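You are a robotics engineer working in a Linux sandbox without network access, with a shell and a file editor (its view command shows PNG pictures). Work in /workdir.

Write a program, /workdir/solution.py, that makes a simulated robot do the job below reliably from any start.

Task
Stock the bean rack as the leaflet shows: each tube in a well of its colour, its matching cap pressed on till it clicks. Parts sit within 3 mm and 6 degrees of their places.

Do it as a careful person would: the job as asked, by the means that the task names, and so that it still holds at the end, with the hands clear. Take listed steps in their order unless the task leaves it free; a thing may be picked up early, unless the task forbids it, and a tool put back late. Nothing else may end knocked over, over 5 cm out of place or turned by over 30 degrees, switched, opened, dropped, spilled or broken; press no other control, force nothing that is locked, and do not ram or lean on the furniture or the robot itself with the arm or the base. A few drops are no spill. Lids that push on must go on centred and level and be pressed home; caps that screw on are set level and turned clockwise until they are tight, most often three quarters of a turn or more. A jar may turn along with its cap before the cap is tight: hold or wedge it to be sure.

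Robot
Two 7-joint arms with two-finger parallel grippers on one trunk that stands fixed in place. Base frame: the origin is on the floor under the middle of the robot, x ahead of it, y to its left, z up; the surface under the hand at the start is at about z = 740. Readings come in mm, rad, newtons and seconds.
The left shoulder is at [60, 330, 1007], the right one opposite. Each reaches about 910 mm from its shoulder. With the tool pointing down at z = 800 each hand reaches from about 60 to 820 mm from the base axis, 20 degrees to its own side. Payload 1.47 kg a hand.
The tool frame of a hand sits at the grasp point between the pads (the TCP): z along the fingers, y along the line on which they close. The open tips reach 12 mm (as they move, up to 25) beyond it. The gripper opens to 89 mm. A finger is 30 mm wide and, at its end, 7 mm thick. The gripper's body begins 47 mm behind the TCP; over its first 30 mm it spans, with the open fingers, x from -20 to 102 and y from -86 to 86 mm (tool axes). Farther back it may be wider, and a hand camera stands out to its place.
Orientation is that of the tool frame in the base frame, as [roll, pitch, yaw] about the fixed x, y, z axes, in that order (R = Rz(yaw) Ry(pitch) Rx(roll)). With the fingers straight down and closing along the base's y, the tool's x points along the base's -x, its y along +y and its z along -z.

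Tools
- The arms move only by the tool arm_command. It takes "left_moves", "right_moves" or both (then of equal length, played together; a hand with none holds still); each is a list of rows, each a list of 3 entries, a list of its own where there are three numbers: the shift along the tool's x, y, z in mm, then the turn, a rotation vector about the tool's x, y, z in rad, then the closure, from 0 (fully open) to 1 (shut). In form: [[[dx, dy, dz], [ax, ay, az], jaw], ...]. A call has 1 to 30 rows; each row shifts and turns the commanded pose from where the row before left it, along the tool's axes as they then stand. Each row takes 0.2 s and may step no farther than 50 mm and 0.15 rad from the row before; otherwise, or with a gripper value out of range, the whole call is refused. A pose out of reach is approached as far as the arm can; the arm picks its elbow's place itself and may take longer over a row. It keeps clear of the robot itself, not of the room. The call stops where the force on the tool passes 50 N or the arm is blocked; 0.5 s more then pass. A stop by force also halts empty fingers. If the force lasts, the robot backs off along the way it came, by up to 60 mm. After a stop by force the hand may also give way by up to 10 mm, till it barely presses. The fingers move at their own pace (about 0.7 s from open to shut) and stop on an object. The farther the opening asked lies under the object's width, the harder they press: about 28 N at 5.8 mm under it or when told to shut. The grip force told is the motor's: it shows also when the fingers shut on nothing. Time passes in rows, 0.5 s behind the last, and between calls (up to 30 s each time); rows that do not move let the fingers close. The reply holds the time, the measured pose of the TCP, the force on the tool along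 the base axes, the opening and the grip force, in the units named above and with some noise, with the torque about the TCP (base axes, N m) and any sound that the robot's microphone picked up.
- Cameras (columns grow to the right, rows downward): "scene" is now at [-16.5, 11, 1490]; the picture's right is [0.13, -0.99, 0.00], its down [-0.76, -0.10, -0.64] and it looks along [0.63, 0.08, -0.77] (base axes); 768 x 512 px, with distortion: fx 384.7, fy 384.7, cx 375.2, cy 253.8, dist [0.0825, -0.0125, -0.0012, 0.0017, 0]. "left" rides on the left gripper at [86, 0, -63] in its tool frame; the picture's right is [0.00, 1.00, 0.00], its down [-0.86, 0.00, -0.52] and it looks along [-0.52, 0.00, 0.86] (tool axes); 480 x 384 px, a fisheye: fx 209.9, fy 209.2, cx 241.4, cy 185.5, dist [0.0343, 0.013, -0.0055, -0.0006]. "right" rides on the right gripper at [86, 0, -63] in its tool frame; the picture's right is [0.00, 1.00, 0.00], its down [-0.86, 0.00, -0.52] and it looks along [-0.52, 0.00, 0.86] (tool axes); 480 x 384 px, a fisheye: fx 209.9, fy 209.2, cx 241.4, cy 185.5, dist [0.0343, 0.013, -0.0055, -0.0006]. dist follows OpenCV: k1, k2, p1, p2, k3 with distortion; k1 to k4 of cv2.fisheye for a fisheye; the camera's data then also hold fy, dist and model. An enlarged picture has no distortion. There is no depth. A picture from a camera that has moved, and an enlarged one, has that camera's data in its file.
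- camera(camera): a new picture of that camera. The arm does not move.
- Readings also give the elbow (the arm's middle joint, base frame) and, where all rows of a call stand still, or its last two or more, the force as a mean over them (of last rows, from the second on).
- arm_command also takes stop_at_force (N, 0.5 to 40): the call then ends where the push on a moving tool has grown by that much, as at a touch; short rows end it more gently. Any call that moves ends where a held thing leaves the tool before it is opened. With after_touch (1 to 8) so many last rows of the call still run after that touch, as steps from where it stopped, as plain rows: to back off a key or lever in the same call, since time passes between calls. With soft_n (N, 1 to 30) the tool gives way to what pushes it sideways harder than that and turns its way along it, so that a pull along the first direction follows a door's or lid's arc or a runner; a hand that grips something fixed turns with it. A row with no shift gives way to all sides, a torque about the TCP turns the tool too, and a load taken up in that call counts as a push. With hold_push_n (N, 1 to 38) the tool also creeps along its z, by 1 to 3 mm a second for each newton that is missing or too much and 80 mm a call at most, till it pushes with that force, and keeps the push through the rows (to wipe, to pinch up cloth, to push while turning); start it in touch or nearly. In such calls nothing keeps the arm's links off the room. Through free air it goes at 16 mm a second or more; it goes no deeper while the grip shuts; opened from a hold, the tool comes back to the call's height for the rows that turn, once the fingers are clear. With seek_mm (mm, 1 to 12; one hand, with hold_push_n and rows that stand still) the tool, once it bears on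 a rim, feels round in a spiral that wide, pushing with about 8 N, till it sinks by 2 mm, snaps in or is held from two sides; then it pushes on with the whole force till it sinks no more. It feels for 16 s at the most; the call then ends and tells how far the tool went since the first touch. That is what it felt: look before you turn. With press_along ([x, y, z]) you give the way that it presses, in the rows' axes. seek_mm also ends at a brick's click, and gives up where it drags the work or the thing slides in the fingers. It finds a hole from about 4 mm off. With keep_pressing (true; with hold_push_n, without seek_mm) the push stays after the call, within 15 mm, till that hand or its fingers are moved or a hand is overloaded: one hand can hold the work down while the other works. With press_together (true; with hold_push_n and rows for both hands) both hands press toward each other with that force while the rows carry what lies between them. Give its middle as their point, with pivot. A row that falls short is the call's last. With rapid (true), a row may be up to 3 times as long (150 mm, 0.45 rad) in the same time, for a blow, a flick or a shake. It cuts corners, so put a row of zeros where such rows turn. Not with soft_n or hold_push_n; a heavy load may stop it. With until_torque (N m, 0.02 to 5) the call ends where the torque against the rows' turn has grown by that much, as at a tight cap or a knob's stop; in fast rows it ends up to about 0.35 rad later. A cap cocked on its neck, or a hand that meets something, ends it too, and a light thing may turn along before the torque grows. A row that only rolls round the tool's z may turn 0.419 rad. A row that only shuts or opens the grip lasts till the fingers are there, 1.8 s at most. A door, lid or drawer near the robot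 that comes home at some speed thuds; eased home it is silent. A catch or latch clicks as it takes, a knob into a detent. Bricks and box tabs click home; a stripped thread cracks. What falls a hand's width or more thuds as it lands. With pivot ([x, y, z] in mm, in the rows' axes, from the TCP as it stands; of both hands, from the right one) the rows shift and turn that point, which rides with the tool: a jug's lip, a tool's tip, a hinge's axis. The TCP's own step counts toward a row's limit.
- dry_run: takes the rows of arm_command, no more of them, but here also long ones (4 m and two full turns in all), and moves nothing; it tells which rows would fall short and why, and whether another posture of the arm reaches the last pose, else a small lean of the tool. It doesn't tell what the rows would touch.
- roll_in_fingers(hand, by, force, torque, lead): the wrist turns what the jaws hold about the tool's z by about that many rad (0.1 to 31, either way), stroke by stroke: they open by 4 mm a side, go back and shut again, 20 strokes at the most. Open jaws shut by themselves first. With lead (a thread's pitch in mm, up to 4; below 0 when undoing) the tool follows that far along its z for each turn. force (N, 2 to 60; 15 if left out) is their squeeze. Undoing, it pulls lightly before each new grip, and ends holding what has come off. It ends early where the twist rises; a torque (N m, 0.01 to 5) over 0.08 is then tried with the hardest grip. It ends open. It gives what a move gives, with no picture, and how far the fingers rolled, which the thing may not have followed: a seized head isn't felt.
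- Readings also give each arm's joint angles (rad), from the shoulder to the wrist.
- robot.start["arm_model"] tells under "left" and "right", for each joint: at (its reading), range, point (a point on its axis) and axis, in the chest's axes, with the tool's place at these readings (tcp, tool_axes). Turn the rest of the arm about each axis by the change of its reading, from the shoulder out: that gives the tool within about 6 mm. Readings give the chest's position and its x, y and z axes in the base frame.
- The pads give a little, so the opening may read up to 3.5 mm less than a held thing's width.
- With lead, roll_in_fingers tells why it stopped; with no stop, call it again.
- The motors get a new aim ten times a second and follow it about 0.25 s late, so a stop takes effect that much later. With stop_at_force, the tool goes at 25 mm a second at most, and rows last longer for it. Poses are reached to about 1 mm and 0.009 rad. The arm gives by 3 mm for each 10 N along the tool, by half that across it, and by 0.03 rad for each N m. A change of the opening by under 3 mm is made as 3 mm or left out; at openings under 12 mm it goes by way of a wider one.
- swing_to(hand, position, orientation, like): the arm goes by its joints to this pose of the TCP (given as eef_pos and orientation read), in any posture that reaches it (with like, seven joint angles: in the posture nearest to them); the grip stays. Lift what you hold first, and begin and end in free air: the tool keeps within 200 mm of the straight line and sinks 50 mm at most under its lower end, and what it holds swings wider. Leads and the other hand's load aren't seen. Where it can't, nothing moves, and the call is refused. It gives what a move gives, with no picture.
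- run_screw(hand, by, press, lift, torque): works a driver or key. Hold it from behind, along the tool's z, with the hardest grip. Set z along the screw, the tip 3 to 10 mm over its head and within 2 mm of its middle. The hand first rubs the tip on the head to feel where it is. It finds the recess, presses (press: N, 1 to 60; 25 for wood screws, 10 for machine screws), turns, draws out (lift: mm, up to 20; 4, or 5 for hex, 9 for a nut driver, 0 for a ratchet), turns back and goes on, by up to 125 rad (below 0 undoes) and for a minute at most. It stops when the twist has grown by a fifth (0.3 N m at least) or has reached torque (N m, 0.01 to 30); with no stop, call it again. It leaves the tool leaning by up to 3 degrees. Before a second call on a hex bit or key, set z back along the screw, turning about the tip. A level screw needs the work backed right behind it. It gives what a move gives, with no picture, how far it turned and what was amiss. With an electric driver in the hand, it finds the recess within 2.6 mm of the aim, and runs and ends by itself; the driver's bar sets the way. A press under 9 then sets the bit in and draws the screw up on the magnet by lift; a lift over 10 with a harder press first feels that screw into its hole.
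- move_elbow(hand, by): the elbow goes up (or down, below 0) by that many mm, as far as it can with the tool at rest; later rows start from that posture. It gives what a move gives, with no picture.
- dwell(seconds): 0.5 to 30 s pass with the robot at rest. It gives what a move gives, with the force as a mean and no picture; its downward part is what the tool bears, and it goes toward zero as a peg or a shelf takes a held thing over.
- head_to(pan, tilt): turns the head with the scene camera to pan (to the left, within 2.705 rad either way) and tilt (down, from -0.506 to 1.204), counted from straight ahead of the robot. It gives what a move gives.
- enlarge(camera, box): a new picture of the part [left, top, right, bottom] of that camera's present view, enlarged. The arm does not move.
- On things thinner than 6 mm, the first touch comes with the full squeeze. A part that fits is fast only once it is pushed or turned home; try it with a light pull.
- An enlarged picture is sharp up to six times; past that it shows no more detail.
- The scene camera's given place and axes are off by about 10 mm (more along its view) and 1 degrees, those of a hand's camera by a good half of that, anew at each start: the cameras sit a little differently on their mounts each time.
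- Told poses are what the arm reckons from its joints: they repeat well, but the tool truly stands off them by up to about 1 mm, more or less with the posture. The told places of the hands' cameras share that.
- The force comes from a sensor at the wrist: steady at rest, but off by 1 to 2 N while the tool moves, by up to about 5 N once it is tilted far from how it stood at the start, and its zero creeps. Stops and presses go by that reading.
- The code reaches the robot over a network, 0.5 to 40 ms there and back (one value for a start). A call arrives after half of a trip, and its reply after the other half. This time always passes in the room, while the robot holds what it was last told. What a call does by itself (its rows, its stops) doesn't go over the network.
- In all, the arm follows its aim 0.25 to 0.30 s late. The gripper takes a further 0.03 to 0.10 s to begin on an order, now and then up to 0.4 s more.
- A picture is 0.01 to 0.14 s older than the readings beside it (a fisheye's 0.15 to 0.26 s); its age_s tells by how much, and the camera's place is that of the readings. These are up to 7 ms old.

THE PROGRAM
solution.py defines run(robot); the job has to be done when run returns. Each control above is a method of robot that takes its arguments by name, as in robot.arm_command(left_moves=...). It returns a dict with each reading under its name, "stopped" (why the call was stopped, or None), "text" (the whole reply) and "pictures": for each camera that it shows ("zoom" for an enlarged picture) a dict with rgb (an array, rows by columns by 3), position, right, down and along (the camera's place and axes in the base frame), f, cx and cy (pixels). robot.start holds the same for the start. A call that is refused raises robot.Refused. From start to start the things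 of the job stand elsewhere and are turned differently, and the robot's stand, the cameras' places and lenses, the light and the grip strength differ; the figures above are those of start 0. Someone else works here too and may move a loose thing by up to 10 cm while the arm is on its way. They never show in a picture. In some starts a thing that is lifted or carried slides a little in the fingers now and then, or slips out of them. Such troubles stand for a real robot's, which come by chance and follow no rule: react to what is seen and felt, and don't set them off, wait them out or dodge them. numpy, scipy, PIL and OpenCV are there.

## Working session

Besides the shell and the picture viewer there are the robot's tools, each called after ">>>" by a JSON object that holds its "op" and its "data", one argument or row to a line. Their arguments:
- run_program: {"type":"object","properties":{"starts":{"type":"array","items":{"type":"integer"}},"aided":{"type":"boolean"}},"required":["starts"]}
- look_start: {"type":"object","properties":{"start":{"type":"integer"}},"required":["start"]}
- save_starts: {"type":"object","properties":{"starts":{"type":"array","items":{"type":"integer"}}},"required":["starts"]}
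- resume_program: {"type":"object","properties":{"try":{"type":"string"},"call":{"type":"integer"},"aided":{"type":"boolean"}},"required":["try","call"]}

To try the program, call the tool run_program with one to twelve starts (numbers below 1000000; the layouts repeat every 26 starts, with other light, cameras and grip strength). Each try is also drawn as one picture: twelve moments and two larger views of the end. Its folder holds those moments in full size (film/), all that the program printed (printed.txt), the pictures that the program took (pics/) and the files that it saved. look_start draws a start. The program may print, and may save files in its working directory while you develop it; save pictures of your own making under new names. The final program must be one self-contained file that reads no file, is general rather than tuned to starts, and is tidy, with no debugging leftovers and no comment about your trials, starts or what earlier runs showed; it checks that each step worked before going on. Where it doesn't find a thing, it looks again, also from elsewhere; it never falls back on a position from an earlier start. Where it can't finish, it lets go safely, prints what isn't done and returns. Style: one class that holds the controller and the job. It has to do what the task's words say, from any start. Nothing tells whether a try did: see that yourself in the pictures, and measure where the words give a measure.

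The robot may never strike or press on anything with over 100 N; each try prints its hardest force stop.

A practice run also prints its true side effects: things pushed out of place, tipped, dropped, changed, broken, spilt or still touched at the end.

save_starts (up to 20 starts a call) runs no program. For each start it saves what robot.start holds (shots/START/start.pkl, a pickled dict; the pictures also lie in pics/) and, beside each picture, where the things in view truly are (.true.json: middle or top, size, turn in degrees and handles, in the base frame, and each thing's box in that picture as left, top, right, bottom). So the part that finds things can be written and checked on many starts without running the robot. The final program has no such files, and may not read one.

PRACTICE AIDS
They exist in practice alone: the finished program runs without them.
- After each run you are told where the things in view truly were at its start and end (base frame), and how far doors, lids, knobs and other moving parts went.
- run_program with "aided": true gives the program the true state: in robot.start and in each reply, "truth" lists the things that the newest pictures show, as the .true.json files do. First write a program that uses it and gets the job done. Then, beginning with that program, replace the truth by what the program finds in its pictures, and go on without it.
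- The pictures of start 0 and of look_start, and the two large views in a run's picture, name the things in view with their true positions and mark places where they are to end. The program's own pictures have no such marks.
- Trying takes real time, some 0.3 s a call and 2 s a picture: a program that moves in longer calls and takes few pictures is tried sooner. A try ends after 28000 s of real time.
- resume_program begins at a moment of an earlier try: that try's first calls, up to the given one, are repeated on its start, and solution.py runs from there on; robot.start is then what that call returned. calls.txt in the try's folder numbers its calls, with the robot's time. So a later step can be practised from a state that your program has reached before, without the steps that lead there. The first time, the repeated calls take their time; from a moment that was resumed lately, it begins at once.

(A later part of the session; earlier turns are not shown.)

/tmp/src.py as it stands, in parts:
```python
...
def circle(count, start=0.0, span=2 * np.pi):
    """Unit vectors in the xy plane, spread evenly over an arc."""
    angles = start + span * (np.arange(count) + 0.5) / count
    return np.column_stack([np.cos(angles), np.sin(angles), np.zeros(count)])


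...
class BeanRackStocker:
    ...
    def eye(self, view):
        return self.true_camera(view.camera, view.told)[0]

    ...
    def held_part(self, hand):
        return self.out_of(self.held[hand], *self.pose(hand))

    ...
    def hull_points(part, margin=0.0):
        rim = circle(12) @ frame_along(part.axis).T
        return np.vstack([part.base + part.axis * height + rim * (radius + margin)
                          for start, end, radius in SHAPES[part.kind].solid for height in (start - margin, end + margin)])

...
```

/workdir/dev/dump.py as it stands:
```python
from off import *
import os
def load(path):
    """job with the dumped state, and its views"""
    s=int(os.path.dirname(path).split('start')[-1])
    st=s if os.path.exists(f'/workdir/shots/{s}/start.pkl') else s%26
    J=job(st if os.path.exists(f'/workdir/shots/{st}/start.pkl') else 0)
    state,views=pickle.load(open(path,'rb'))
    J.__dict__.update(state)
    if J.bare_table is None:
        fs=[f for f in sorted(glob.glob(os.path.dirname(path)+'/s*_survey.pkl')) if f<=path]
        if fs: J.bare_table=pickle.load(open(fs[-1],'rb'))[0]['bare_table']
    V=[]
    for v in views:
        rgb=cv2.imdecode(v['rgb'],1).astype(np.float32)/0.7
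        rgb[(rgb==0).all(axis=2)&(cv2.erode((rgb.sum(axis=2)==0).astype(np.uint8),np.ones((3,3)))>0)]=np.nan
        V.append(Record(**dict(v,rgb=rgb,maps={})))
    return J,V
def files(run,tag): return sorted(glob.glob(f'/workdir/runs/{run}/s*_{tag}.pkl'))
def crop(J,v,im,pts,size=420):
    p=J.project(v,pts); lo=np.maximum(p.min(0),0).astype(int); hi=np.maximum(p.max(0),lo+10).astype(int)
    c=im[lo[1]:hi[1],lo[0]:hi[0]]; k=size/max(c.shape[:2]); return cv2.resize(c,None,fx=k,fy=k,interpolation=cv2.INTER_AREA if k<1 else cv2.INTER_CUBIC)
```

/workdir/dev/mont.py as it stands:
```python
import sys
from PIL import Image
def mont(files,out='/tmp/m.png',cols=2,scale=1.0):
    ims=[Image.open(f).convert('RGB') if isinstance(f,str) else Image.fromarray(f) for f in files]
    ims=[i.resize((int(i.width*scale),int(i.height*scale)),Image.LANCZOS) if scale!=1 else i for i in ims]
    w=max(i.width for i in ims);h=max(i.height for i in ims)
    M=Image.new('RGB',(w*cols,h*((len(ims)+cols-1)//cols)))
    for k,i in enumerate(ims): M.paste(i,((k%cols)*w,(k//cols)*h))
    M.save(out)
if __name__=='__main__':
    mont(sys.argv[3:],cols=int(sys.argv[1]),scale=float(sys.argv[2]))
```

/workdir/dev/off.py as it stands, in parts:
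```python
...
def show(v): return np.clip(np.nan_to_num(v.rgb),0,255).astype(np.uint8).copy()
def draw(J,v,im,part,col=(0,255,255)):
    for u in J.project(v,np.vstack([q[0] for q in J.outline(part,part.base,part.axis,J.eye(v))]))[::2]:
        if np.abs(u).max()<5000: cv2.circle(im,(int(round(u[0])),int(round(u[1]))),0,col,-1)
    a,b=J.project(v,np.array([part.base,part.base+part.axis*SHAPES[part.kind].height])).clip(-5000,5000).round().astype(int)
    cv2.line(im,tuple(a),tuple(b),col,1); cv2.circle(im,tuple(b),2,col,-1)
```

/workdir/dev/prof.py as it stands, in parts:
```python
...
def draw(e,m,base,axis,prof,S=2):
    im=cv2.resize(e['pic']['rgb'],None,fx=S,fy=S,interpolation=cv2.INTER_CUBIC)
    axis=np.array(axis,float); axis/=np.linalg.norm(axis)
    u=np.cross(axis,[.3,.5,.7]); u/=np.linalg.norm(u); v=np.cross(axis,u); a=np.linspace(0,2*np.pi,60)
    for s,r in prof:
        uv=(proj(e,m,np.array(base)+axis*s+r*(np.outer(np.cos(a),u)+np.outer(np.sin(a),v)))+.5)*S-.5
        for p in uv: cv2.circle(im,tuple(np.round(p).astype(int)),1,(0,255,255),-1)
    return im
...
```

View /tmp/m.png

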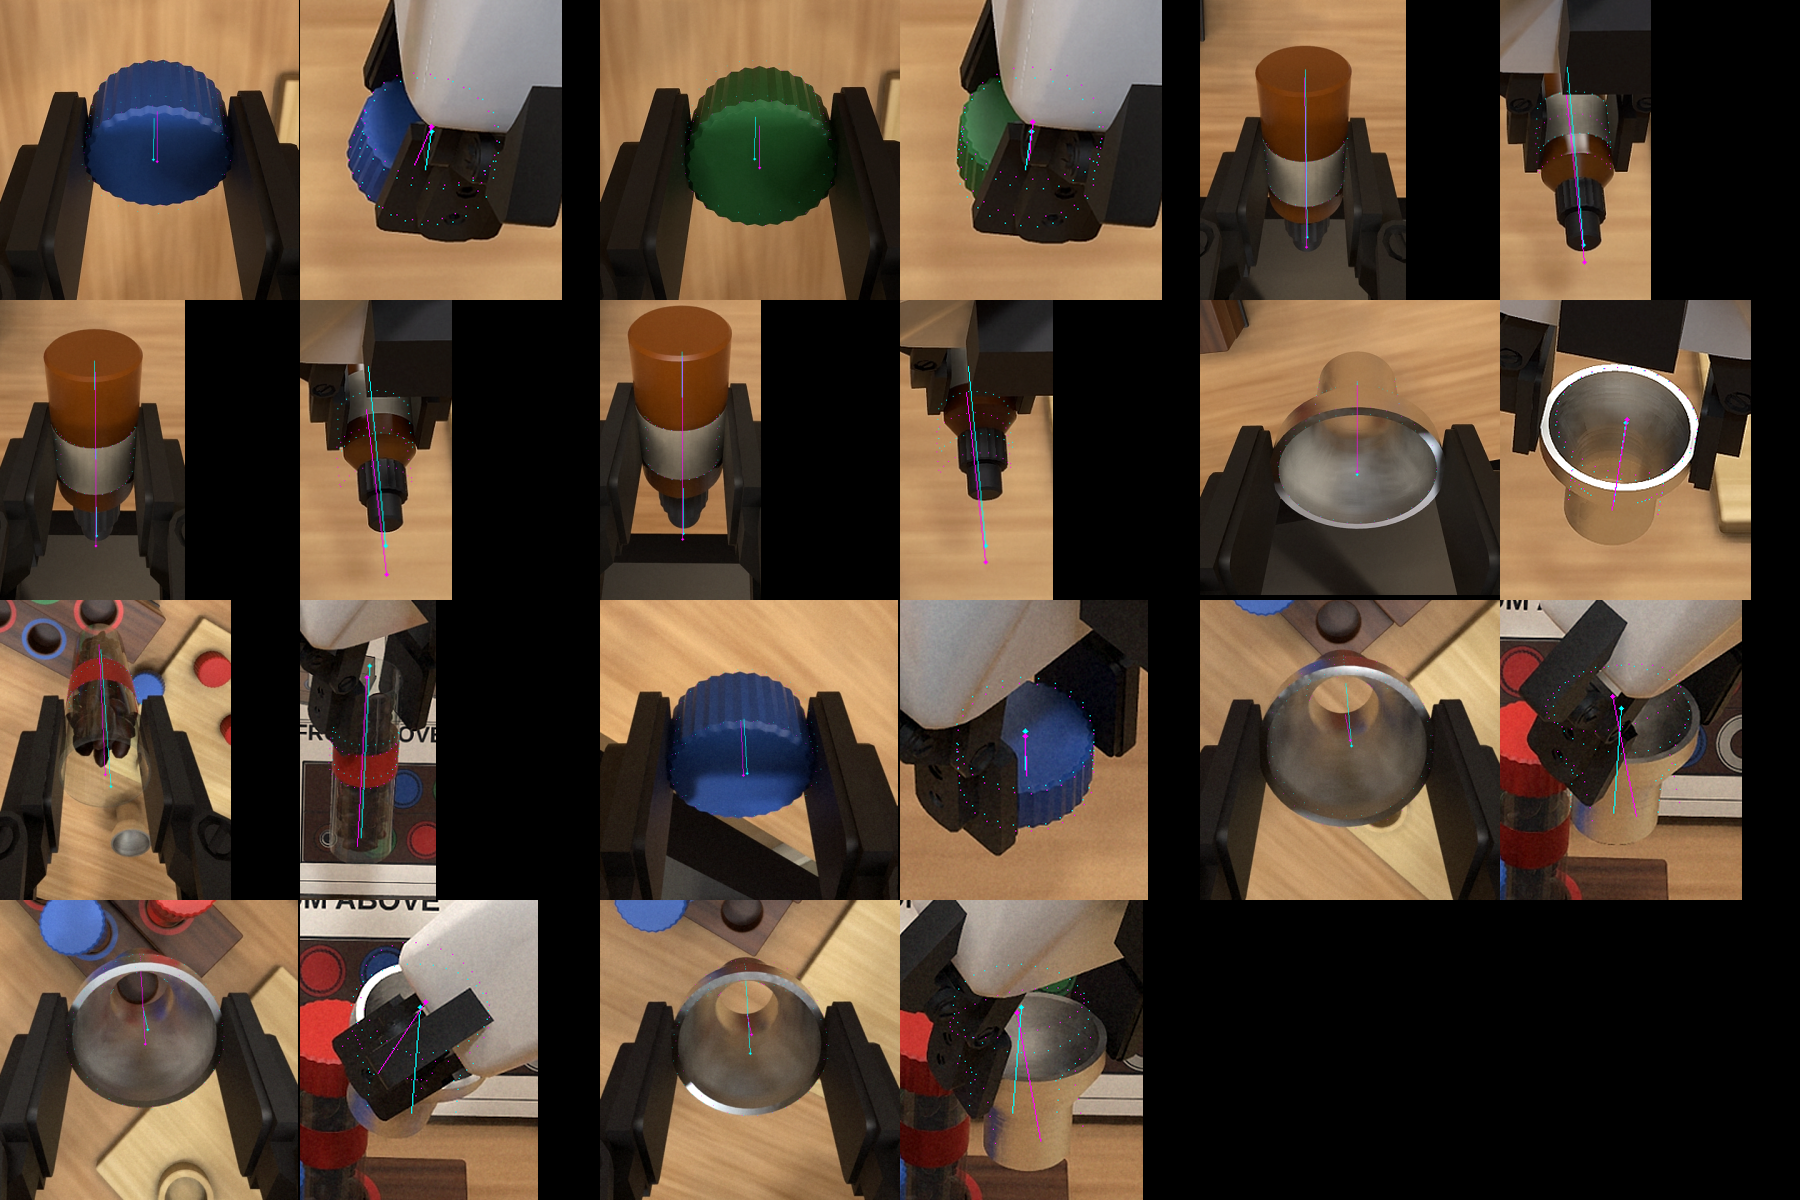

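```bash
cd /workdir/runs && for s in 0 11; do grep -B3 -A3 -E "SLID from (blue|green|red)" 012_start$s/out.txt | cut -c1-200; done; echo; cat > /tmp/stat.py <<'E'
import re,glob,numpy as np,collections
D=collections.defaultdict(list)
for f in sorted(glob.glob('/workdir/runs/01[12]_start*/out.txt')):
    lean=None
    for l in open(f):
        m=re.search(r'take (left|right) cost \S+ lean (\S+) tilt',l)
        if m: lean=int(m.group(2))
        m=re.search(r'measure_held (?:\w+ )?(\w+) \[.*?\] t(\S+) sh\[(.*?)\](?: err\[(.*?)\] tt(\d+))? dtool \[(.*?)\]',l)
        if m: D[m.group(1),lean].append((float(m.group(3)),[float(x) for x in m.group(4).split()] if m.group(4) else [np.nan]*3,[float(x) for x in m.group(6).split()]))
for k in sorted(D):
    v=D[k]; sh=np.array([x[0] for x in v]); e=np.array([x[1] for x in v]); d=np.array([x[2] for x in v])
    print(k,len(v),'share min %.2f med %.2f'%(sh.min(),np.median(sh)),'err rms',np.sqrt(np.nanmean(e**2,0)).round(1),'dtool mean',d.mean(0).round(1),'max',np.abs(d).max(0))
E
python3 /tmp/stat.py 2>/dev/null
```

```text
 474  691.3     take blue cap [ 448.6 -210.8  739.4] t11.6 sh[0.74] dtool [-1.01  0.48  0.02] dang 0.0
 478  699.3    held [-1.18 -0.   30.09] w 36.0
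 481  703.9     measure_held blue cap [420.3 -89.6 874.3] t0.2 sh[0.45] dtool [0.34 0.49 1.1 ] dang 0.1
 483  705.4     SLID from blue cap [419.8 -90.1 875.4] t0.2 to blue cap [420.6 -87.1 876.4] t9.8
 486  709.8     measure_held blue cap [420.5 -90.3 875.6] t0.1 sh[0.84] dtool [ 0.15  0.03 -0.75] dang 0.1
 488  718.7     set_down [418.7 -89.8 769.9] [0.4, 0.6, -0.6] True
 502  731.6 inspect right blue cap [420.7 -88.8 740. ] t0.0 sh[0.52 0.76] moved [ 0.7  1.2 -0. ] 10
--
 561  803.8     take green cap [ 608.3 -372.2  746.2] t29.8 sh[0.53] err[-0.7 -0.4 -2.5] tt30 dtool [-0.08  0.   -0.01] dang 0.0
 566  813.5    held [-1.35 -0.   29.43] w 35.6
 569  818.8     measure_held green cap [421.  -90.8 876.9] t0.1 sh[0.61] err[ 1.1 -1.7 -0.6] tt0 dtool [-0.55  0.98 -2.24] dang 0.2
 571  820.3     SLID from green cap [420.1 -89.8 874.8] t0.2 err[ 0.1 -0.8 -2.7] tt0 to green cap [421.2 -90.8 877.4] t2.4 err[ 1.2 -1.4 -0.1] tt0
 574  826.2     measure_held green cap [419.9 -90.3 876.5] t0.1 sh[0.72] err[-1.1 -1.3  0. ] tt2 dtool [ 0.21  0.29 -0.4 ] dang 0.1
 576  835.2     set_down [416.8 -86.7 767. ] [0.1, 0.4, -0.5] True
 590  848.2 inspect right green cap [420.8 -89.1 740. ] t0.0 sh[0.58 0.89] err[-0.2 -1.1  0.5] tt0 moved [ 0.8  0.9 -0. ] 9
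 237  384.5     take red tube [429.7  -0.1 740. ] t0.0 sh[0.81] err[-1.3 -0.1  0. ] tt0 dtool [-0.9  -0.57 -0.17] dang 0.0
 241  392.9    held [-12.7    0.    91.87] w 29.9
 244  396.8     measure_held red tube [732.1 -45.5 864.2] t0.1 sh[0.72] err[0.1 1.5 3.2] tt0 dtool [ 1.26 -1.16  1.86] dang 0.0
 246  398.3     SLID from red tube [731.4 -47.2 865.8] t0.1 err[-0.7 -0.3  4.8] tt0 to red tube [731.5 -45.5 860.6] t1.1 err[-1.3  0.9 -0.4] tt0
 249  401.3     measure_held red tube [731.4 -47.8 839.3] t0.1 sh[0.88] err[-1.6  0.1  0.3] tt1 dtool [0.02 0.15 0.37] dang 0.0
 251  402.8     rack right [0.1  0.51] h 0.05 [0.99]
 257  406.7     measure_held red tube [730.5 -47.2 803.8] t0.1 sh[0.89] err[-1.4  0.8 -0.2] tt1 dtool [-0.09 -0.   -0.34] dang 0.0
--
 582  827.4     take blue cap [ 505.9 -324.1  740. ] t0.0 sh[0.69] dtool [ 0.04 -0.47  0.  ] dang 0.0
 586  835.9    held [ 0.5 -0.  26.8] w 35.6
 589  839.9     measure_held blue cap [429.7  -0.8 874.3] t0.1 sh[0.52] dtool [-0.84 -0.69  0.07] dang 0.1
 591  841.4     SLID from blue cap [430.8  -0.7 874.4] t0.2 to blue cap [429.1  -1.1 874. ] t0.9
 594  845.0     measure_held blue cap [429.9   0.2 875.3] t0.0 sh[0.67] dtool [-0.02 -0.15 -0.05] dang 0.1
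 596  854.3     set_down [430.8  -0.5 767. ] [0.2, -0.7, 0.1] True
 611  870.2 inspect left blue cap [431.2   0.5 740. ] t0.0 sh[0.76 0.85] moved [ 1.2  0.5 -0. ] 10

('cap', -10) 1 share min 0.72 med 0.72 err rms [1.5 0.3 0.1] dtool mean [-1.1 -1.1  0.4] max [1.14 1.06 0.4 ]
('cap', 0) 86 share min 0.51 med 0.74 err rms [1.  0.9 0.4] dtool mean [-0.4 -0.1 -0. ] max [1.49 1.21 1.19]
('cap', 10) 22 share min 0.45 med 0.82 err rms [1.  0.9 0.5] dtool mean [-0.1 -0.  -0.1] max [1.06 1.   2.24]
('cap', 20) 2 share min 0.64 med 0.70 err rms [0.3 1.  1. ] dtool mean [ 0.6  0.6 -0.3] max [1.13 1.02 0.45]
('funnel', -32) 2 share min 0.78 med 0.79 err rms [1.  0.4 0.9] dtool mean [-0.   0.6 -0.5] max [0.59 0.63 1.28]
('funnel', -10) 4 share min 0.83 med 0.88 err rms [0.8 0.5 0.8] dtool mean [ 0.5 -0.2 -0.2] max [0.75 0.25 1.04]
('funnel', 0) 15 share min 0.35 med 0.79 err rms [0.7 1.3 1.5] dtool mean [ 0.3  0.4 -0.5] max [1.36 1.53 2.05]
('funnel', 20) 3 share min 0.26 med 0.31 err rms [3.  3.  5.9] dtool mean [ 0.2  0.1 -0.8] max [0.89 0.34 2.1 ]
('mister', -90) 5 share min 0.52 med 0.55 err rms [5.2 0.7 3.1] dtool mean [ 0.1 -0.1 -0.2] max [0.81 0.31 0.54]
('mister', -45) 4 share min 0.00 med 0.00 err rms [0.6 0.4 1.6] dtool mean [0.2 0.  0.2] max [0.78 0.   0.78]
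('mister', 0) 7 share min 0.89 med 0.97 err rms [0.7 1.  1.5] dtool mean [ 0.6  0.  -0.7] max [1.14 1.11 1.33]
('mister', 10) 4 share min 0.98 med 1.00 err rms [0.3 0.2 1.3] dtool mean [ 1.  -0.2 -1. ] max [1.31 0.6  1.86]
('tube', -90) 5 share min 0.89 med 0.91 err rms [0.8 0.6 0.9] dtool mean [ 0.   0.1 -0.3] max [0.43 0.66 0.59]
('tube', -55) 1 share min 0.59 med 0.59 err rms [0.2 0.5 1.3] dtool mean [0.1 0.1 0.7] max [0.11 0.1  0.7 ]
('tube', -45) 12 share min 0.77 med 0.86 err rms [0.7 0.4 0.9] dtool mean [ 0.2 -0.   0.4] max [0.95 0.45 1.16]
('tube', -10) 8 share min 0.56 med 0.66 err rms [0.8 0.6 0.7] dtool mean [ 0.3 -0.  -0. ] max [1.29 0.78 1.33]
('tube', 0) 58 share min 0.64 med 0.81 err rms [1.1 1.7 1.9] dtool mean [0.4 0.1 0.4] max [1.26 0.92 4.97]
('tube', 10) 23 share min 0.69 med 0.81 err rms [1.  0.7 0.9] dtool mean [ 0.4 -0.1  0.2] max [1.26 1.16 1.86]
('tube', 20) 7 share min 0.72 med 0.84 err rms [1.  0.7 0.5] dtool mean [ 0.3  0.1 -0. ] max [1.24 0.34 0.64]
('tube', 70) 1 share min 0.75 med 0.75 err rms [0.4 0.4 0.3] dtool mean [0.4 0.  0.2] max [0.41 0.02 0.19]
('tube', 90) 4 share min 0.80 med 0.88 err rms [0.8 0.6 0.5] dtool mean [ 0.1  0.1 -0.4] max [0.66 0.69 0.75]
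```

```bash
cd /workdir/dev && cat > v6.py <<'E'
from dump import *
ims=[];last=None
for f in files('01[12]_start*','held'):
    st=pickle.load(open(f,'rb'))[0]; p=[h for h in st['held'].values() if h][0]
    if p.kind!=sys.argv[1]: continue
    J,V=load(f); v=V[-1]; a=J.held_part(v.camera); lean=np.degrees(np.arctan2(p.axis[0],-p.axis[2])).round()
    key=(f[:25],lean//5)
    if key==last: continue
    last=key
    im=show(v); draw(J,v,im,a); c=crop(J,v,im,J.hull_points(a,8),360).copy(); cv2.putText(c,f'{f[18:-9]} {lean:.0f}',(2,14),0,0.5,(255,255,255)); ims.append(c)
mont(ims[:15],cols=5)
E
python3 v6.py mister; cp /tmp/m.png /tmp/m1.png; python3 v6.py funnel
```

```text
(no output)
```

View /tmp/m1.png

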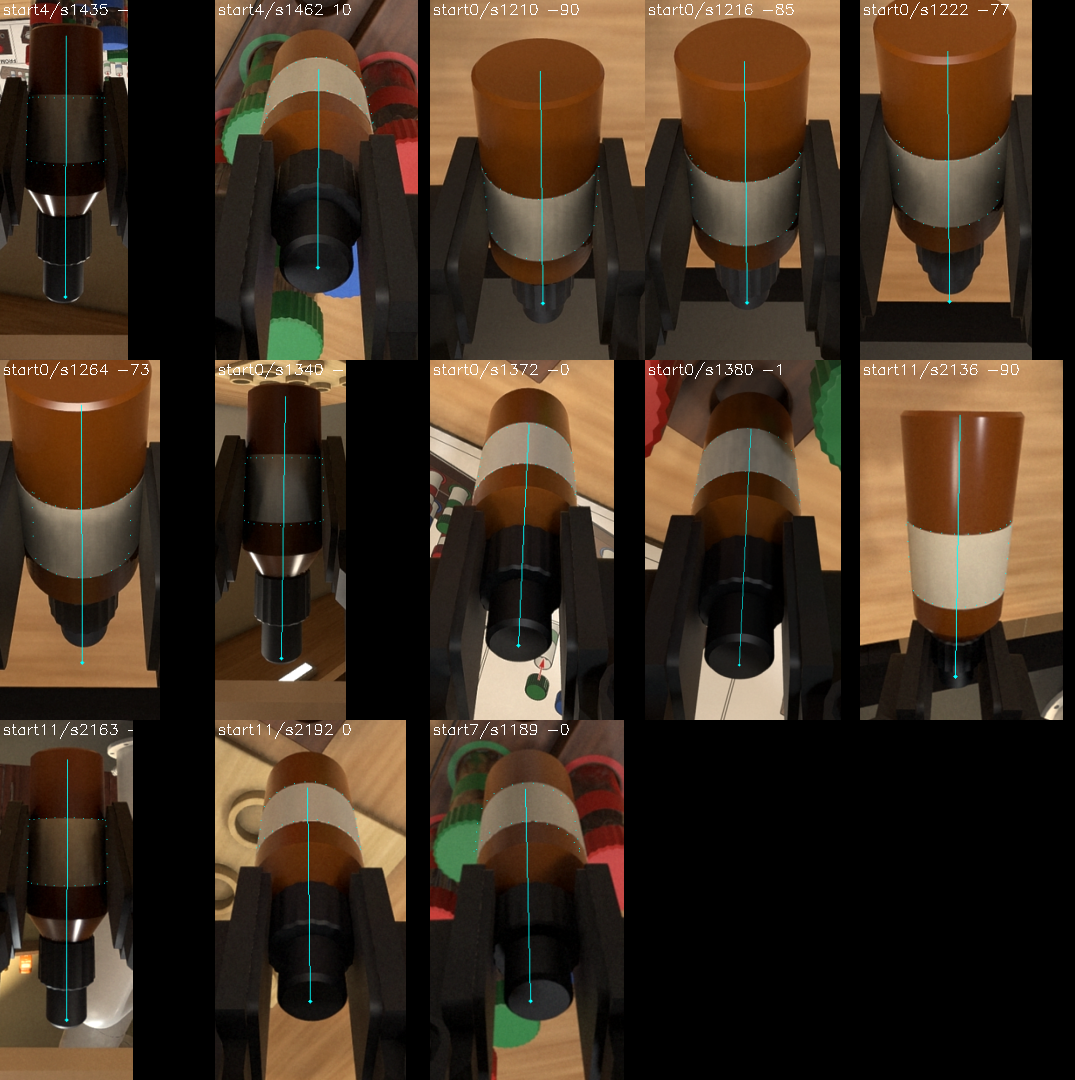

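View /tmp/m.png

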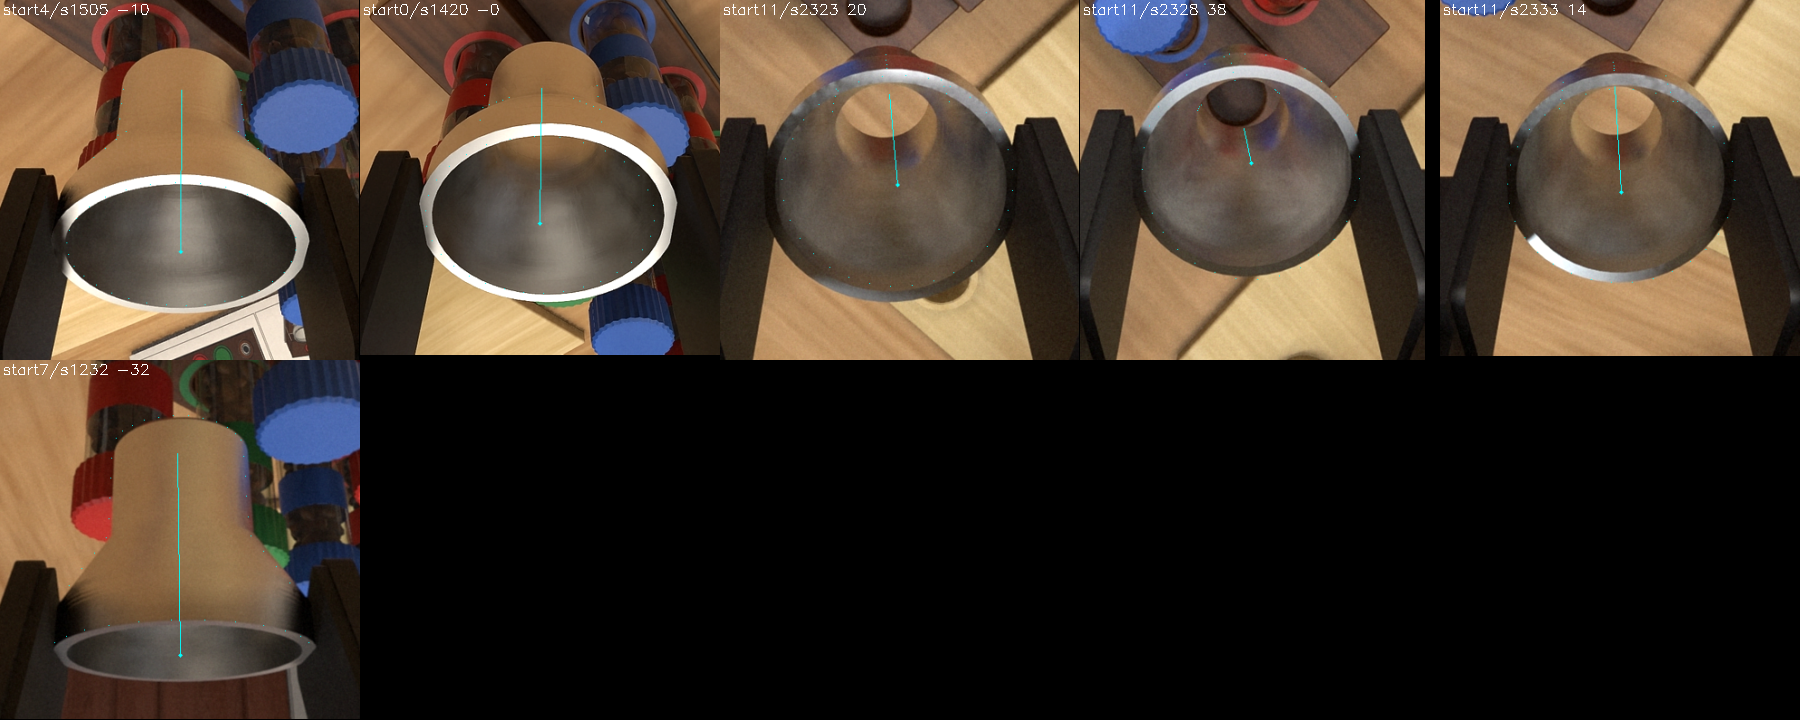

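>>> {"op": "run_program", "data": {
  "starts": [3,9,30],
  "aided": true
}}

```text
start 3: the program ran to its end; ended at 113 s after 118 calls; force stops 0; side effects: none; picture: runs/013_start3/film.png
truly, at the start (base frame, mm): tube rack middle [688.0, 11.0, 763.0], turned -3.0 degrees; bean tube middle [617.0, 212.0, 799.0], turned 116.0 degrees; bean tube middle [745.0, 368.0, 799.0], turned 25.0 degrees; bean tube middle [681.0, 482.0, 755.0], turned -179.0 degrees; bean tube middle [779.0, 108.0, 755.0], turned 36.0 degrees; bean tube middle [764.0, 201.0, 799.0], turned 77.0 degrees; bean tube middle [527.0, 412.0, 755.0], turned 91.0 degrees; bean tube middle [748.0, 262.0, 799.0], turned 180.0 degrees; dosing funnel middle [560.0, -249.0, 763.0], turned -26.0 degrees; bean mister middle [628.0, 299.0, 796.0], turned 38.0 degrees; tube cap middle [809.0, -172.0, 758.0], turned -131.0 degrees; tube cap middle [727.0, -155.0, 758.0], turned -84.0 degrees; tube cap middle [710.0, -332.0, 758.0], turned -90.0 degrees; tube cap middle [592.0, -377.0, 753.0], turned 177.0 degrees; tube cap middle [640.0, -151.0, 758.0], turned -2.0 degrees; tube cap middle [772.0, -334.0, 758.0], turned 39.0 degrees
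truly, at the end (base frame, mm): tube rack middle [607.0, -9.0, 763.0], turned -25.0 degrees; bean tube middle [617.0, 212.0, 799.0], turned 116.0 degrees; bean tube middle [745.0, 368.0, 799.0], turned 25.0 degrees; bean tube middle [681.0, 482.0, 755.0], turned -179.0 degrees; bean tube middle [779.0, 108.0, 755.0], turned 36.0 degrees; bean tube middle [764.0, 201.0, 799.0], turned 77.0 degrees; bean tube middle [527.0, 412.0, 755.0], turned 91.0 degrees; bean tube middle [748.0, 262.0, 799.0], turned 180.0 degrees; dosing funnel middle [560.0, -249.0, 763.0], turned -26.0 degrees; bean mister middle [628.0, 299.0, 796.0], turned 38.0 degrees; tube cap middle [809.0, -172.0, 758.0], turned -131.0 degrees; tube cap middle [727.0, -155.0, 758.0], turned -84.0 degrees; tube cap middle [710.0, -332.0, 758.0], turned -90.0 degrees; tube cap middle [592.0, -377.0, 753.0], turned 177.0 degrees; tube cap middle [640.0, -151.0, 758.0], turned -2.0 degrees; tube cap middle [772.0, -334.0, 758.0], turned 39.0 degrees

start 9: the program ran to its end; ended at 191 s after 188 calls; force stops 0; side effects: none; picture: runs/013_start9/film.png
truly, at the start (base frame, mm): tube rack middle [608.0, -34.0, 763.0], turned -9.0 degrees; bean tube middle [572.0, 258.0, 799.0], turned 114.0 degrees; bean tube middle [492.0, 378.0, 755.0], turned -97.0 degrees; bean tube middle [597.0, 330.0, 799.0], turned -94.0 degrees; bean tube middle [681.0, 157.0, 799.0], turned -36.0 degrees; bean tube middle [603.0, 157.0, 799.0], turned -26.0 degrees; bean tube middle [848.0, 417.0, 755.0], turned 174.0 degrees; bean tube middle [640.0, 427.0, 755.0], turned -1.0 degrees; dosing funnel middle [591.0, -295.0, 773.0], turned 61.0 degrees; bean mister middle [754.0, 146.0, 796.0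], turned 169.0 degrees; tube cap middle [759.0, -324.0, 758.0], turned 95.0 degrees; tube cap middle [615.0, -210.0, 758.0], turned -13.0 degrees; tube cap middle [648.0, -428.0, 755.0], turned -68.0 degrees; tube cap middle [667.0, -348.0, 758.0], turned -24.0 degrees; tube cap middle [729.0, -400.0, 758.0], turned -105.0 degrees; tube cap middle [763.0, -199.0, 755.0], turned 4.0 degrees
truly, at the end (base frame, mm): tube rack middle [608.0, -34.0, 763.0], turned -9.0 degrees; bean tube middle [572.0, 258.0, 799.0], turned 114.0 degrees; bean tube middle [492.0, 378.0, 755.0], turned -97.0 degrees; bean tube middle [597.0, 330.0, 799.0], turned -94.0 degrees; bean tube middle [681.0, 157.0, 799.0], turned -36.0 degrees; bean tube middle [603.0, 157.0, 799.0], turned -26.0 degrees; bean tube middle [848.0, 417.0, 755.0], turned 174.0 degrees; bean tube middle [640.0, 427.0, 755.0], turned -1.0 degrees; dosing funnel middle [384.0, 16.0, 763.0], turned 113.0 degrees; bean mister middle [754.0, 146.0, 796.0], turned 169.0 degrees; tube cap middle [759.0, -324.0, 758.0], turned 95.0 degrees; tube cap middle [615.0, -210.0, 758.0], turned -13.0 degrees; tube cap middle [648.0, -428.0, 755.0], turned -68.0 degrees; tube cap middle [667.0, -348.0, 758.0], turned -24.0 degrees; tube cap middle [729.0, -400.0, 758.0], turned -105.0 degrees; tube cap middle [763.0, -199.0, 755.0], turned 4.0 degrees

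start 30: the program ran to its end; ended at 130 s after 138 calls; force stops 0; side effects: none; picture: runs/013_start30/film.png
truly, at the start (base frame, mm): tube rack middle [573.0, 0.0, 763.0], turned -179.0 degrees; bean tube middle [550.0, 247.0, 799.0], turned 135.0 degrees; bean tube middle [593.0, 62.0, 781.0], turned 77.0 degrees; bean tube middle [530.0, 319.0, 799.0], turned -113.0 degrees; bean tube middle [710.0, 177.0, 799.0], turned 83.0 degrees; bean tube middle [645.0, 272.0, 799.0], turned 139.0 degrees; bean tube middle [711.0, 118.0, 799.0], turned -141.0 degrees; bean tube middle [778.0, 234.0, 755.0], turned 88.0 degrees; dosing funnel middle [452.0, -344.0, 763.0], turned 2.0 degrees; bean mister middle [450.0, 218.0, 755.0], turned 91.0 degrees; tube cap middle [682.0, -373.0, 758.0], turned -94.0 degrees; tube cap middle [589.0, -247.0, 755.0], turned 11.0 degrees; tube cap middle [589.0, -443.0, 758.0], turned -154.0 degrees; tube cap middle [520.0, -478.0, 756.0], turned 156.0 degrees; tube cap middle [531.0, -246.0, 756.0], turned 69.0 degrees; tube cap middle [687.0, -267.0, 758.0], turned 128.0 degrees
truly, at the end (base frame, mm): tube rack middle [573.0, 0.0, 763.0], turned -179.0 degrees; bean tube middle [550.0, 247.0, 799.0], turned 135.0 degrees; bean tube middle [593.0, 62.0, 781.0], turned 77.0 degrees; bean tube middle [530.0, 319.0, 799.0], turned -113.0 degrees; bean tube middle [710.0, 177.0, 799.0], turned 83.0 degrees; bean tube middle [645.0, 272.0, 799.0], turned 139.0 degrees; bean tube middle [711.0, 118.0, 799.0], turned -141.0 degrees; bean tube middle [778.0, 234.0, 755.0], turned 88.0 degrees; dosing funnel middle [452.0, -344.0, 763.0], turned 2.0 degrees; bean mister middle [450.0, 218.0, 755.0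], turned 91.0 degrees; tube cap middle [682.0, -373.0, 758.0], turned -94.0 degrees; tube cap middle [589.0, -247.0, 755.0], turned 11.0 degrees; tube cap middle [589.0, -443.0, 758.0], turned -154.0 degrees; tube cap middle [520.0, -478.0, 756.0], turned 156.0 degrees; tube cap middle [531.0, -246.0, 756.0], turned 69.0 degrees; tube cap middle [347.0, -1.0, 758.0], turned -1.0 degrees
```

```bash
cd /workdir/runs; for s in 3 9 30; do echo == $s; sed -n '20,80p' 013_start$s/out.txt | grep -v "^       " | cut -c1-260; done
```

```text
== 3
 101   90.3 dry 695 ['every row is in reach']
 102   90.3 dry 705 ['every row is in reach']
 103   90.3 dry 715 ['every row is in reach']
 104   90.3 dry 725 ['right hand would fall short: row 1 (row 1: the arm is stretched; short by 7.0 mm and 0.0 rad; no clear posture reaches the last pose from here; it does with the tool turned by [0.0, -0.262, 0.0] rad about the base axes)']
 109  102.0 None
 111  103.1 gripped [635.   41.  794.9] [-2.0, -4.5, 1.8] [0.33, 0.08, -0.19] 52.8 [('tube rack', [688.0, 11.0, 763.0], -3.0, 0)]
 112  105.2 None
 113  105.2 dragged [618.4  40.3 794.7] [7.2, -0.1, 0.3] [0.15, -0.07, 0.2] 52.8 [('tube rack', [672.0, 11.0, 763.0], -2.0, 0)]
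 114  110.0 None
 115  110.0 turned [555.4  43.8 794.7] [5.1, 1.9, 0.4] [-0.03, 0.1, 0.95] 64.8 [('tube rack', [607.0, -9.0, 763.0], -24.0, 0)]
 118  113.0 free [554.9  41.7 875. ] [0.1, 0.2, 0.9] [-0.03, 0.01, 0.01] 71.5 [('tube rack', [607.0, -9.0, 763.0], -25.0, 0)]
 118  113.0 END cpu 21 rss 637
== 9
  99   62.8 take right cost 0.0 lean 0 tilt 0 grade 4 lift 39 base [ 0.   0.  47.7] -> [390.  10. 740.] [0. 0. 1.]
 103   84.7     take funnel [ 591.2 -295.4  750. ] t0.0 sh[0.7] err[ 0.2 -0.4  0. ] tt0 dtool [ 0.01  0.57 -0.03] dang 0.0
 107   92.0    held [-0.13 -0.   46.86] w 49.7
 110   95.5     measure_held funnel [390.9  10.3 875.7] t0.0 sh[0.41] err[0.9 0.3 0.7] tt0 dtool [ 0.4   0.36 -1.19] dang 0.1
 115  106.6     set_down [389.8  10.6 786.7] [-0.1, 0.4, 0.0] True
 129  117.1 inspect right funnel [389.5  10.8 740. ] t0.0 sh[0.72 0.72] err[ 0.5 -0.2 -0. ] tt0 moved [-0.5  0.8 -0. ] 16
 135  133.7 down None [ 0.05 -0.07  0.19]
 136  133.7 at [389.6 -10.8 804.9] [-0.1, 0.2, -0.3] [-0.03, -0.01, 0.0] 15.5 [('dosing funnel', [389.0, 11.0, 763.0], 105.0, 0)]
 138  134.9 pinched [389.5 -10.9 804.9] [0.1, 0.0, -0.1] [-0.04, 0.01, 0.0] 6.8 [('dosing funnel', [389.0, 10.0, 763.0], 105.0, 0)]
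 140  136.6 lifted [389.6 -10.9 845.2] [-0.1, 0.2, -0.3] [-0.04, -0.01, -0.01] 6.8 [('dosing funnel', [389.0, 10.0, 803.0], 105.0, 0)]
 146  145.8 left [389.5 -11.  865.4] [-0.1, 0.4, -0.5] [-0.06, -0.01, 0.0] 15.8 [('dosing funnel', [390.0, 11.0, 763.0], 105.0, 0)]
 159  154.5 inspect right funnel [389.9  10.5 740. ] t0.0 sh[0.74 0.75] err[-0.1 -0.5 -0. ] tt0 moved [ 0.3 -0.3  0. ] 16
 164  171.1 down None [ 0.46  0.08 -0.24]
 165  171.1 at [385.5 -10.9 805.5] [-0.4, 0.6, -0.2] [-0.08, -0.06, -0.04] 15.8 [('dosing funnel', [390.0, 11.0, 763.0], 105.0, 0)]
 167  172.3 pinched [385.4 -11.9 805.2] [-0.3, 0.4, -0.3] [-0.05, -0.05, -0.03] 4.0 [('dosing funnel', [386.0, 13.0, 764.0], 112.0, 6)]
 169  174.0 lifted [385.3 -11.1 845.2] [-0.4, 0.3, -0.7] [-0.04, -0.08, -0.03] 4.0 [('dosing funnel', [386.0, 14.0, 804.0], 112.0, 6)]
 175  183.2 left [385.3 -11.3 865.9] [-0.4, 0.1, -0.4] [-0.02, -0.08, -0.02] 15.8 [('dosing funnel', [384.0, 16.0, 763.0], 113.0, 0)]
Traceback (most recent call last):
  File "solution.py", line 1651, in run
    job.run()
    ~~~~~~~^^
  File "solution.py", line 1664, in run
    {3: self.rack_test, 9: self.pinch_test, 30: self.flip_test}[s]()
    ~~~~~~~~~~~~~~~~~~~~~~~~~~~~~~~~~~~~~~~~~~~~~~~~~~~~~~~~~~~~~~^^
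  File "solution.py", line 1694, in pinch_test
    f = self.inspect(hand, [p for p in self.loose if p.kind == 'funnel'][0])
  File "solution.py", line 1587, in inspect
    p = Base.inspect(self, hand, part)
  File "solution.py", line 1264, in inspect
    raise RuntimeError(f"the {self.name(part)} is no longer where it was")
RuntimeError: the funnel is no longer where it was
 188  191.1 END cpu 27 rss 637
== 30
 111   89.3 inspect right red cap [ 686.5 -266.4  754.7] t4.4 sh[0.82 0.89] err[-0.1  0.1  5.2] tt0 moved [0.3 0.2 4.7] 16
 111   89.3 take right cost 6.7 lean 55 tilt 51 grade 4 lift 39 base [-13.9   0.   28.1] -> [350.  -8. 758.] [0. 1. 0.]
 115   98.4     take red cap [ 687.2 -267.6  754.7] t4.4 sh[0.92] err[ 0.6 -1.2  5.2] tt0 dtool [ 0.88 -0.34  1.07] dang 0.0
 119  105.3    held [-13.65   0.    27.35] w 35.9
 122  110.4     measure_held red cap [348.9  -9.4 892.7] t89.8 sh[0.62] err[-1.1  2.1  1.7] tt86 dtool [-1.17 -0.96  0.17] dang 0.1
 124  119.0     set_down [350.2  19.5 773.5] [0.5, -0.2, -0.1] True
 138  130.3 flip 0 red cap [346.   -9.2 758. ] t90.0 sh[0.67 0.7 ] err[-0.6  0.3  0. ] tt90
Traceback (most recent call last):
  File "solution.py", line 1651, in run
    job.run()
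    ~~~~~~~^^
  File "solution.py", line 1664, in run
    {3: self.rack_test, 9: self.pinch_test, 30: self.flip_test}[s]()
    ~~~~~~~~~~~~~~~~~~~~~~~~~~~~~~~~~~~~~~~~~~~~~~~~~~~~~~~~~~~~~~^^
  File "solution.py", line 1717, in flip_test
    self.take(plan); self.set_down(plan.hand, goal)
    ~~~~~~~~~^^^^^^
  File "solution.py", line 1593, in take
    g = plan.grasp
AttributeError: 'NoneType' object has no attribute 'grasp'
 138  130.3 END cpu 25 rss 647
```

```bash
cd /workdir/dev && ls ../runs/013_start9/*.pkl ../runs/013_start30/*.pkl | xargs -n1 basename | tr '\n' ' '; cat > v7.py <<'E'
from dump import *
ims=[]
def add(f,sel,views,place=None):
    J,V=load(f)
    for v in V[views]:
        im=show(v)
        ps=[p for p in J.loose if sel(p)]
        for p in ps: draw(J,v,im,p)
        c=np.array(place)+np.vstack([np.eye(3),-np.eye(3)])*45
        ims.append(crop(J,v,im,c,400))
add(files('013_start30','inspect')[0],lambda p:p.kind=='cap',slice(0,2),(687,-267,758))
add(files('013_start30','flip')[0],lambda p:p.kind=='cap',slice(0,2),(347,-1,758))
add(files('013_start9','fail')[0],lambda p:p.kind=='funnel',slice(2,4),(384,16,763))
for f in files('012_start11','survey')[-1:]:
    add(f,lambda p:p.kind=='funnel',slice(0,4),(599,-506,763))
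mont(ims,cols=4)
E
python3 v7.py
```

```text
s0099_preinspect.pkl s0099_survey.pkl s0111_inspect.pkl s0115_take.pkl s0122_held.pkl s0138_fail.pkl s0138_flip.pkl s0099_survey.pkl s0103_take.pkl s0110_held.pkl s0117_preinspect.pkl s0129_inspect.pkl s0142_pinch.pkl s0146_preinspect.pkl s0159_inspect.pkl s0171_pinch.pkl s0175_preinspect.pkl s0188_fail.pkl Traceback (most recent call last):
  File "/workdir/dev/v7.py", line 15, in <module>
    add(f,lambda p:p.kind=='funnel',slice(0,4),(599,-506,763))
    ~~~^^^^^^^^^^^^^^^^^^^^^^^^^^^^^^^^^^^^^^^^^^^^^^^^^^^^^^^
  File "/workdir/dev/v7.py", line 10, in add
    ims.append(crop(J,v,im,c,400))
               ~~~~^^^^^^^^^^^^^^
  File "/workdir/dev/dump.py", line 22, in crop
    c=im[lo[1]:hi[1],lo[0]:hi[0]]; k=size/max(c.shape[:2]); return cv2.resize(c,None,fx=k,fy=k,interpolation=cv2.INTER_AREA if k<1 else cv2.INTER_CUBIC)
                                     ~~~~^~~~~~~~~~~~~~~~~
ZeroDivisionError: division by zero
```

View /tmp/m.png

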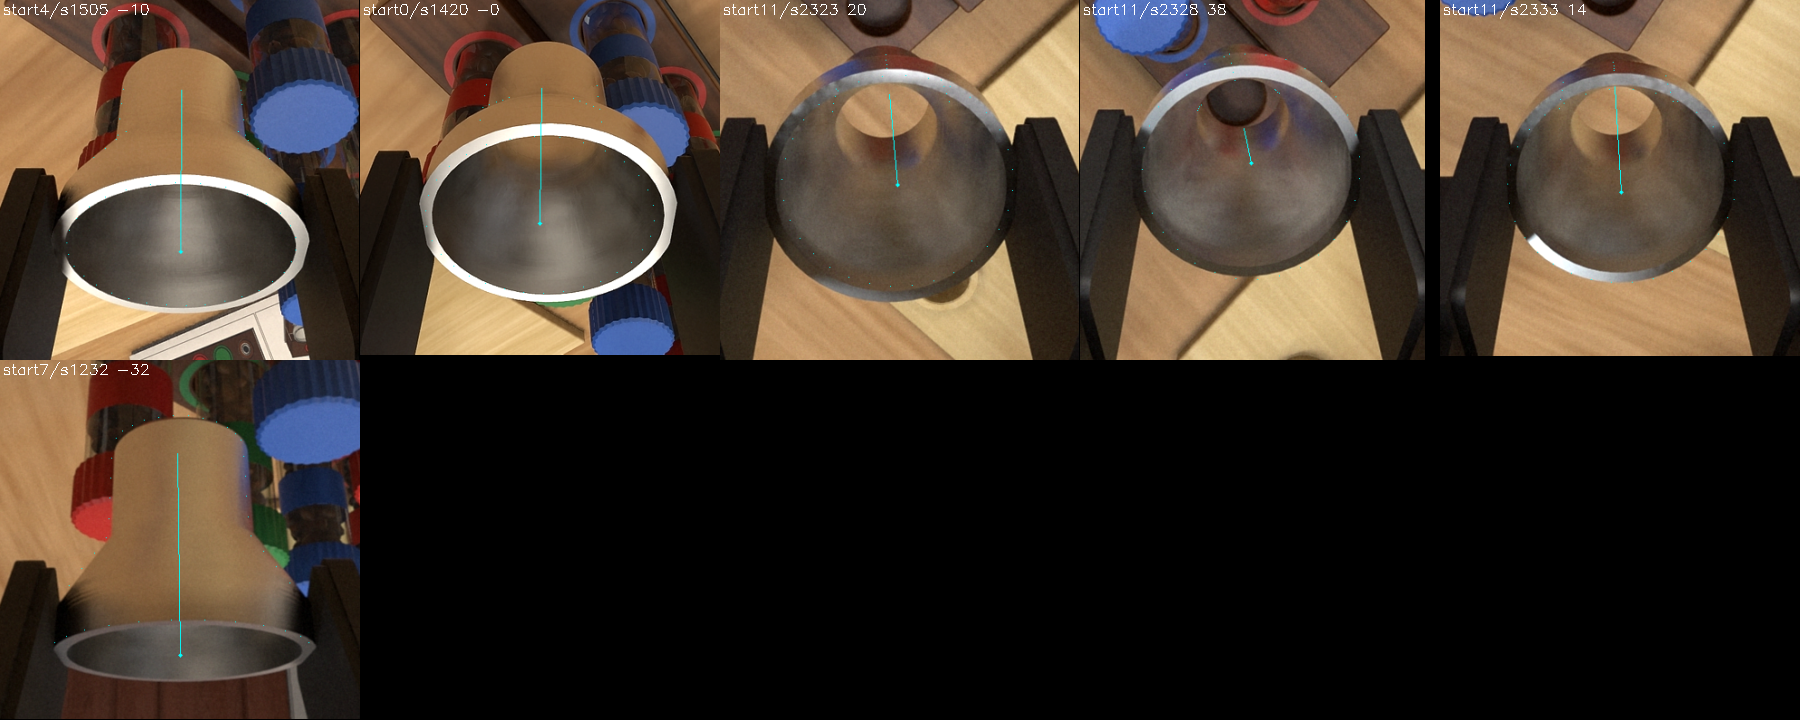

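```bash
cd /workdir/dev && python3 - <<'E'
s=open('dump.py').read()
s=s.replace("c=im[lo[1]:hi[1],lo[0]:hi[0]]; k=","c=im[lo[1]:hi[1],lo[0]:hi[0]]\n    if min(c.shape[:2])<4: return np.zeros((size,size,3),np.uint8)\n    k=")
open('dump.py','w').write(s)
s=open('off.py').read()
s=s.replace("cv2.circle(im,(int(round(u[0])),int(round(u[1]))),0,col,-1)","cv2.circle(im,(int(round(u[0])),int(round(u[1]))),DOT,col,-1)").replace("def draw(","DOT=0\ndef draw(")
open('off.py','w').write(s)
E
sed -i "s/files('012_start11','survey')\[-1:\]/files('012_start11','survey')[-1:]/" v7.py; python3 v7.py
```

```text
(no output)
```

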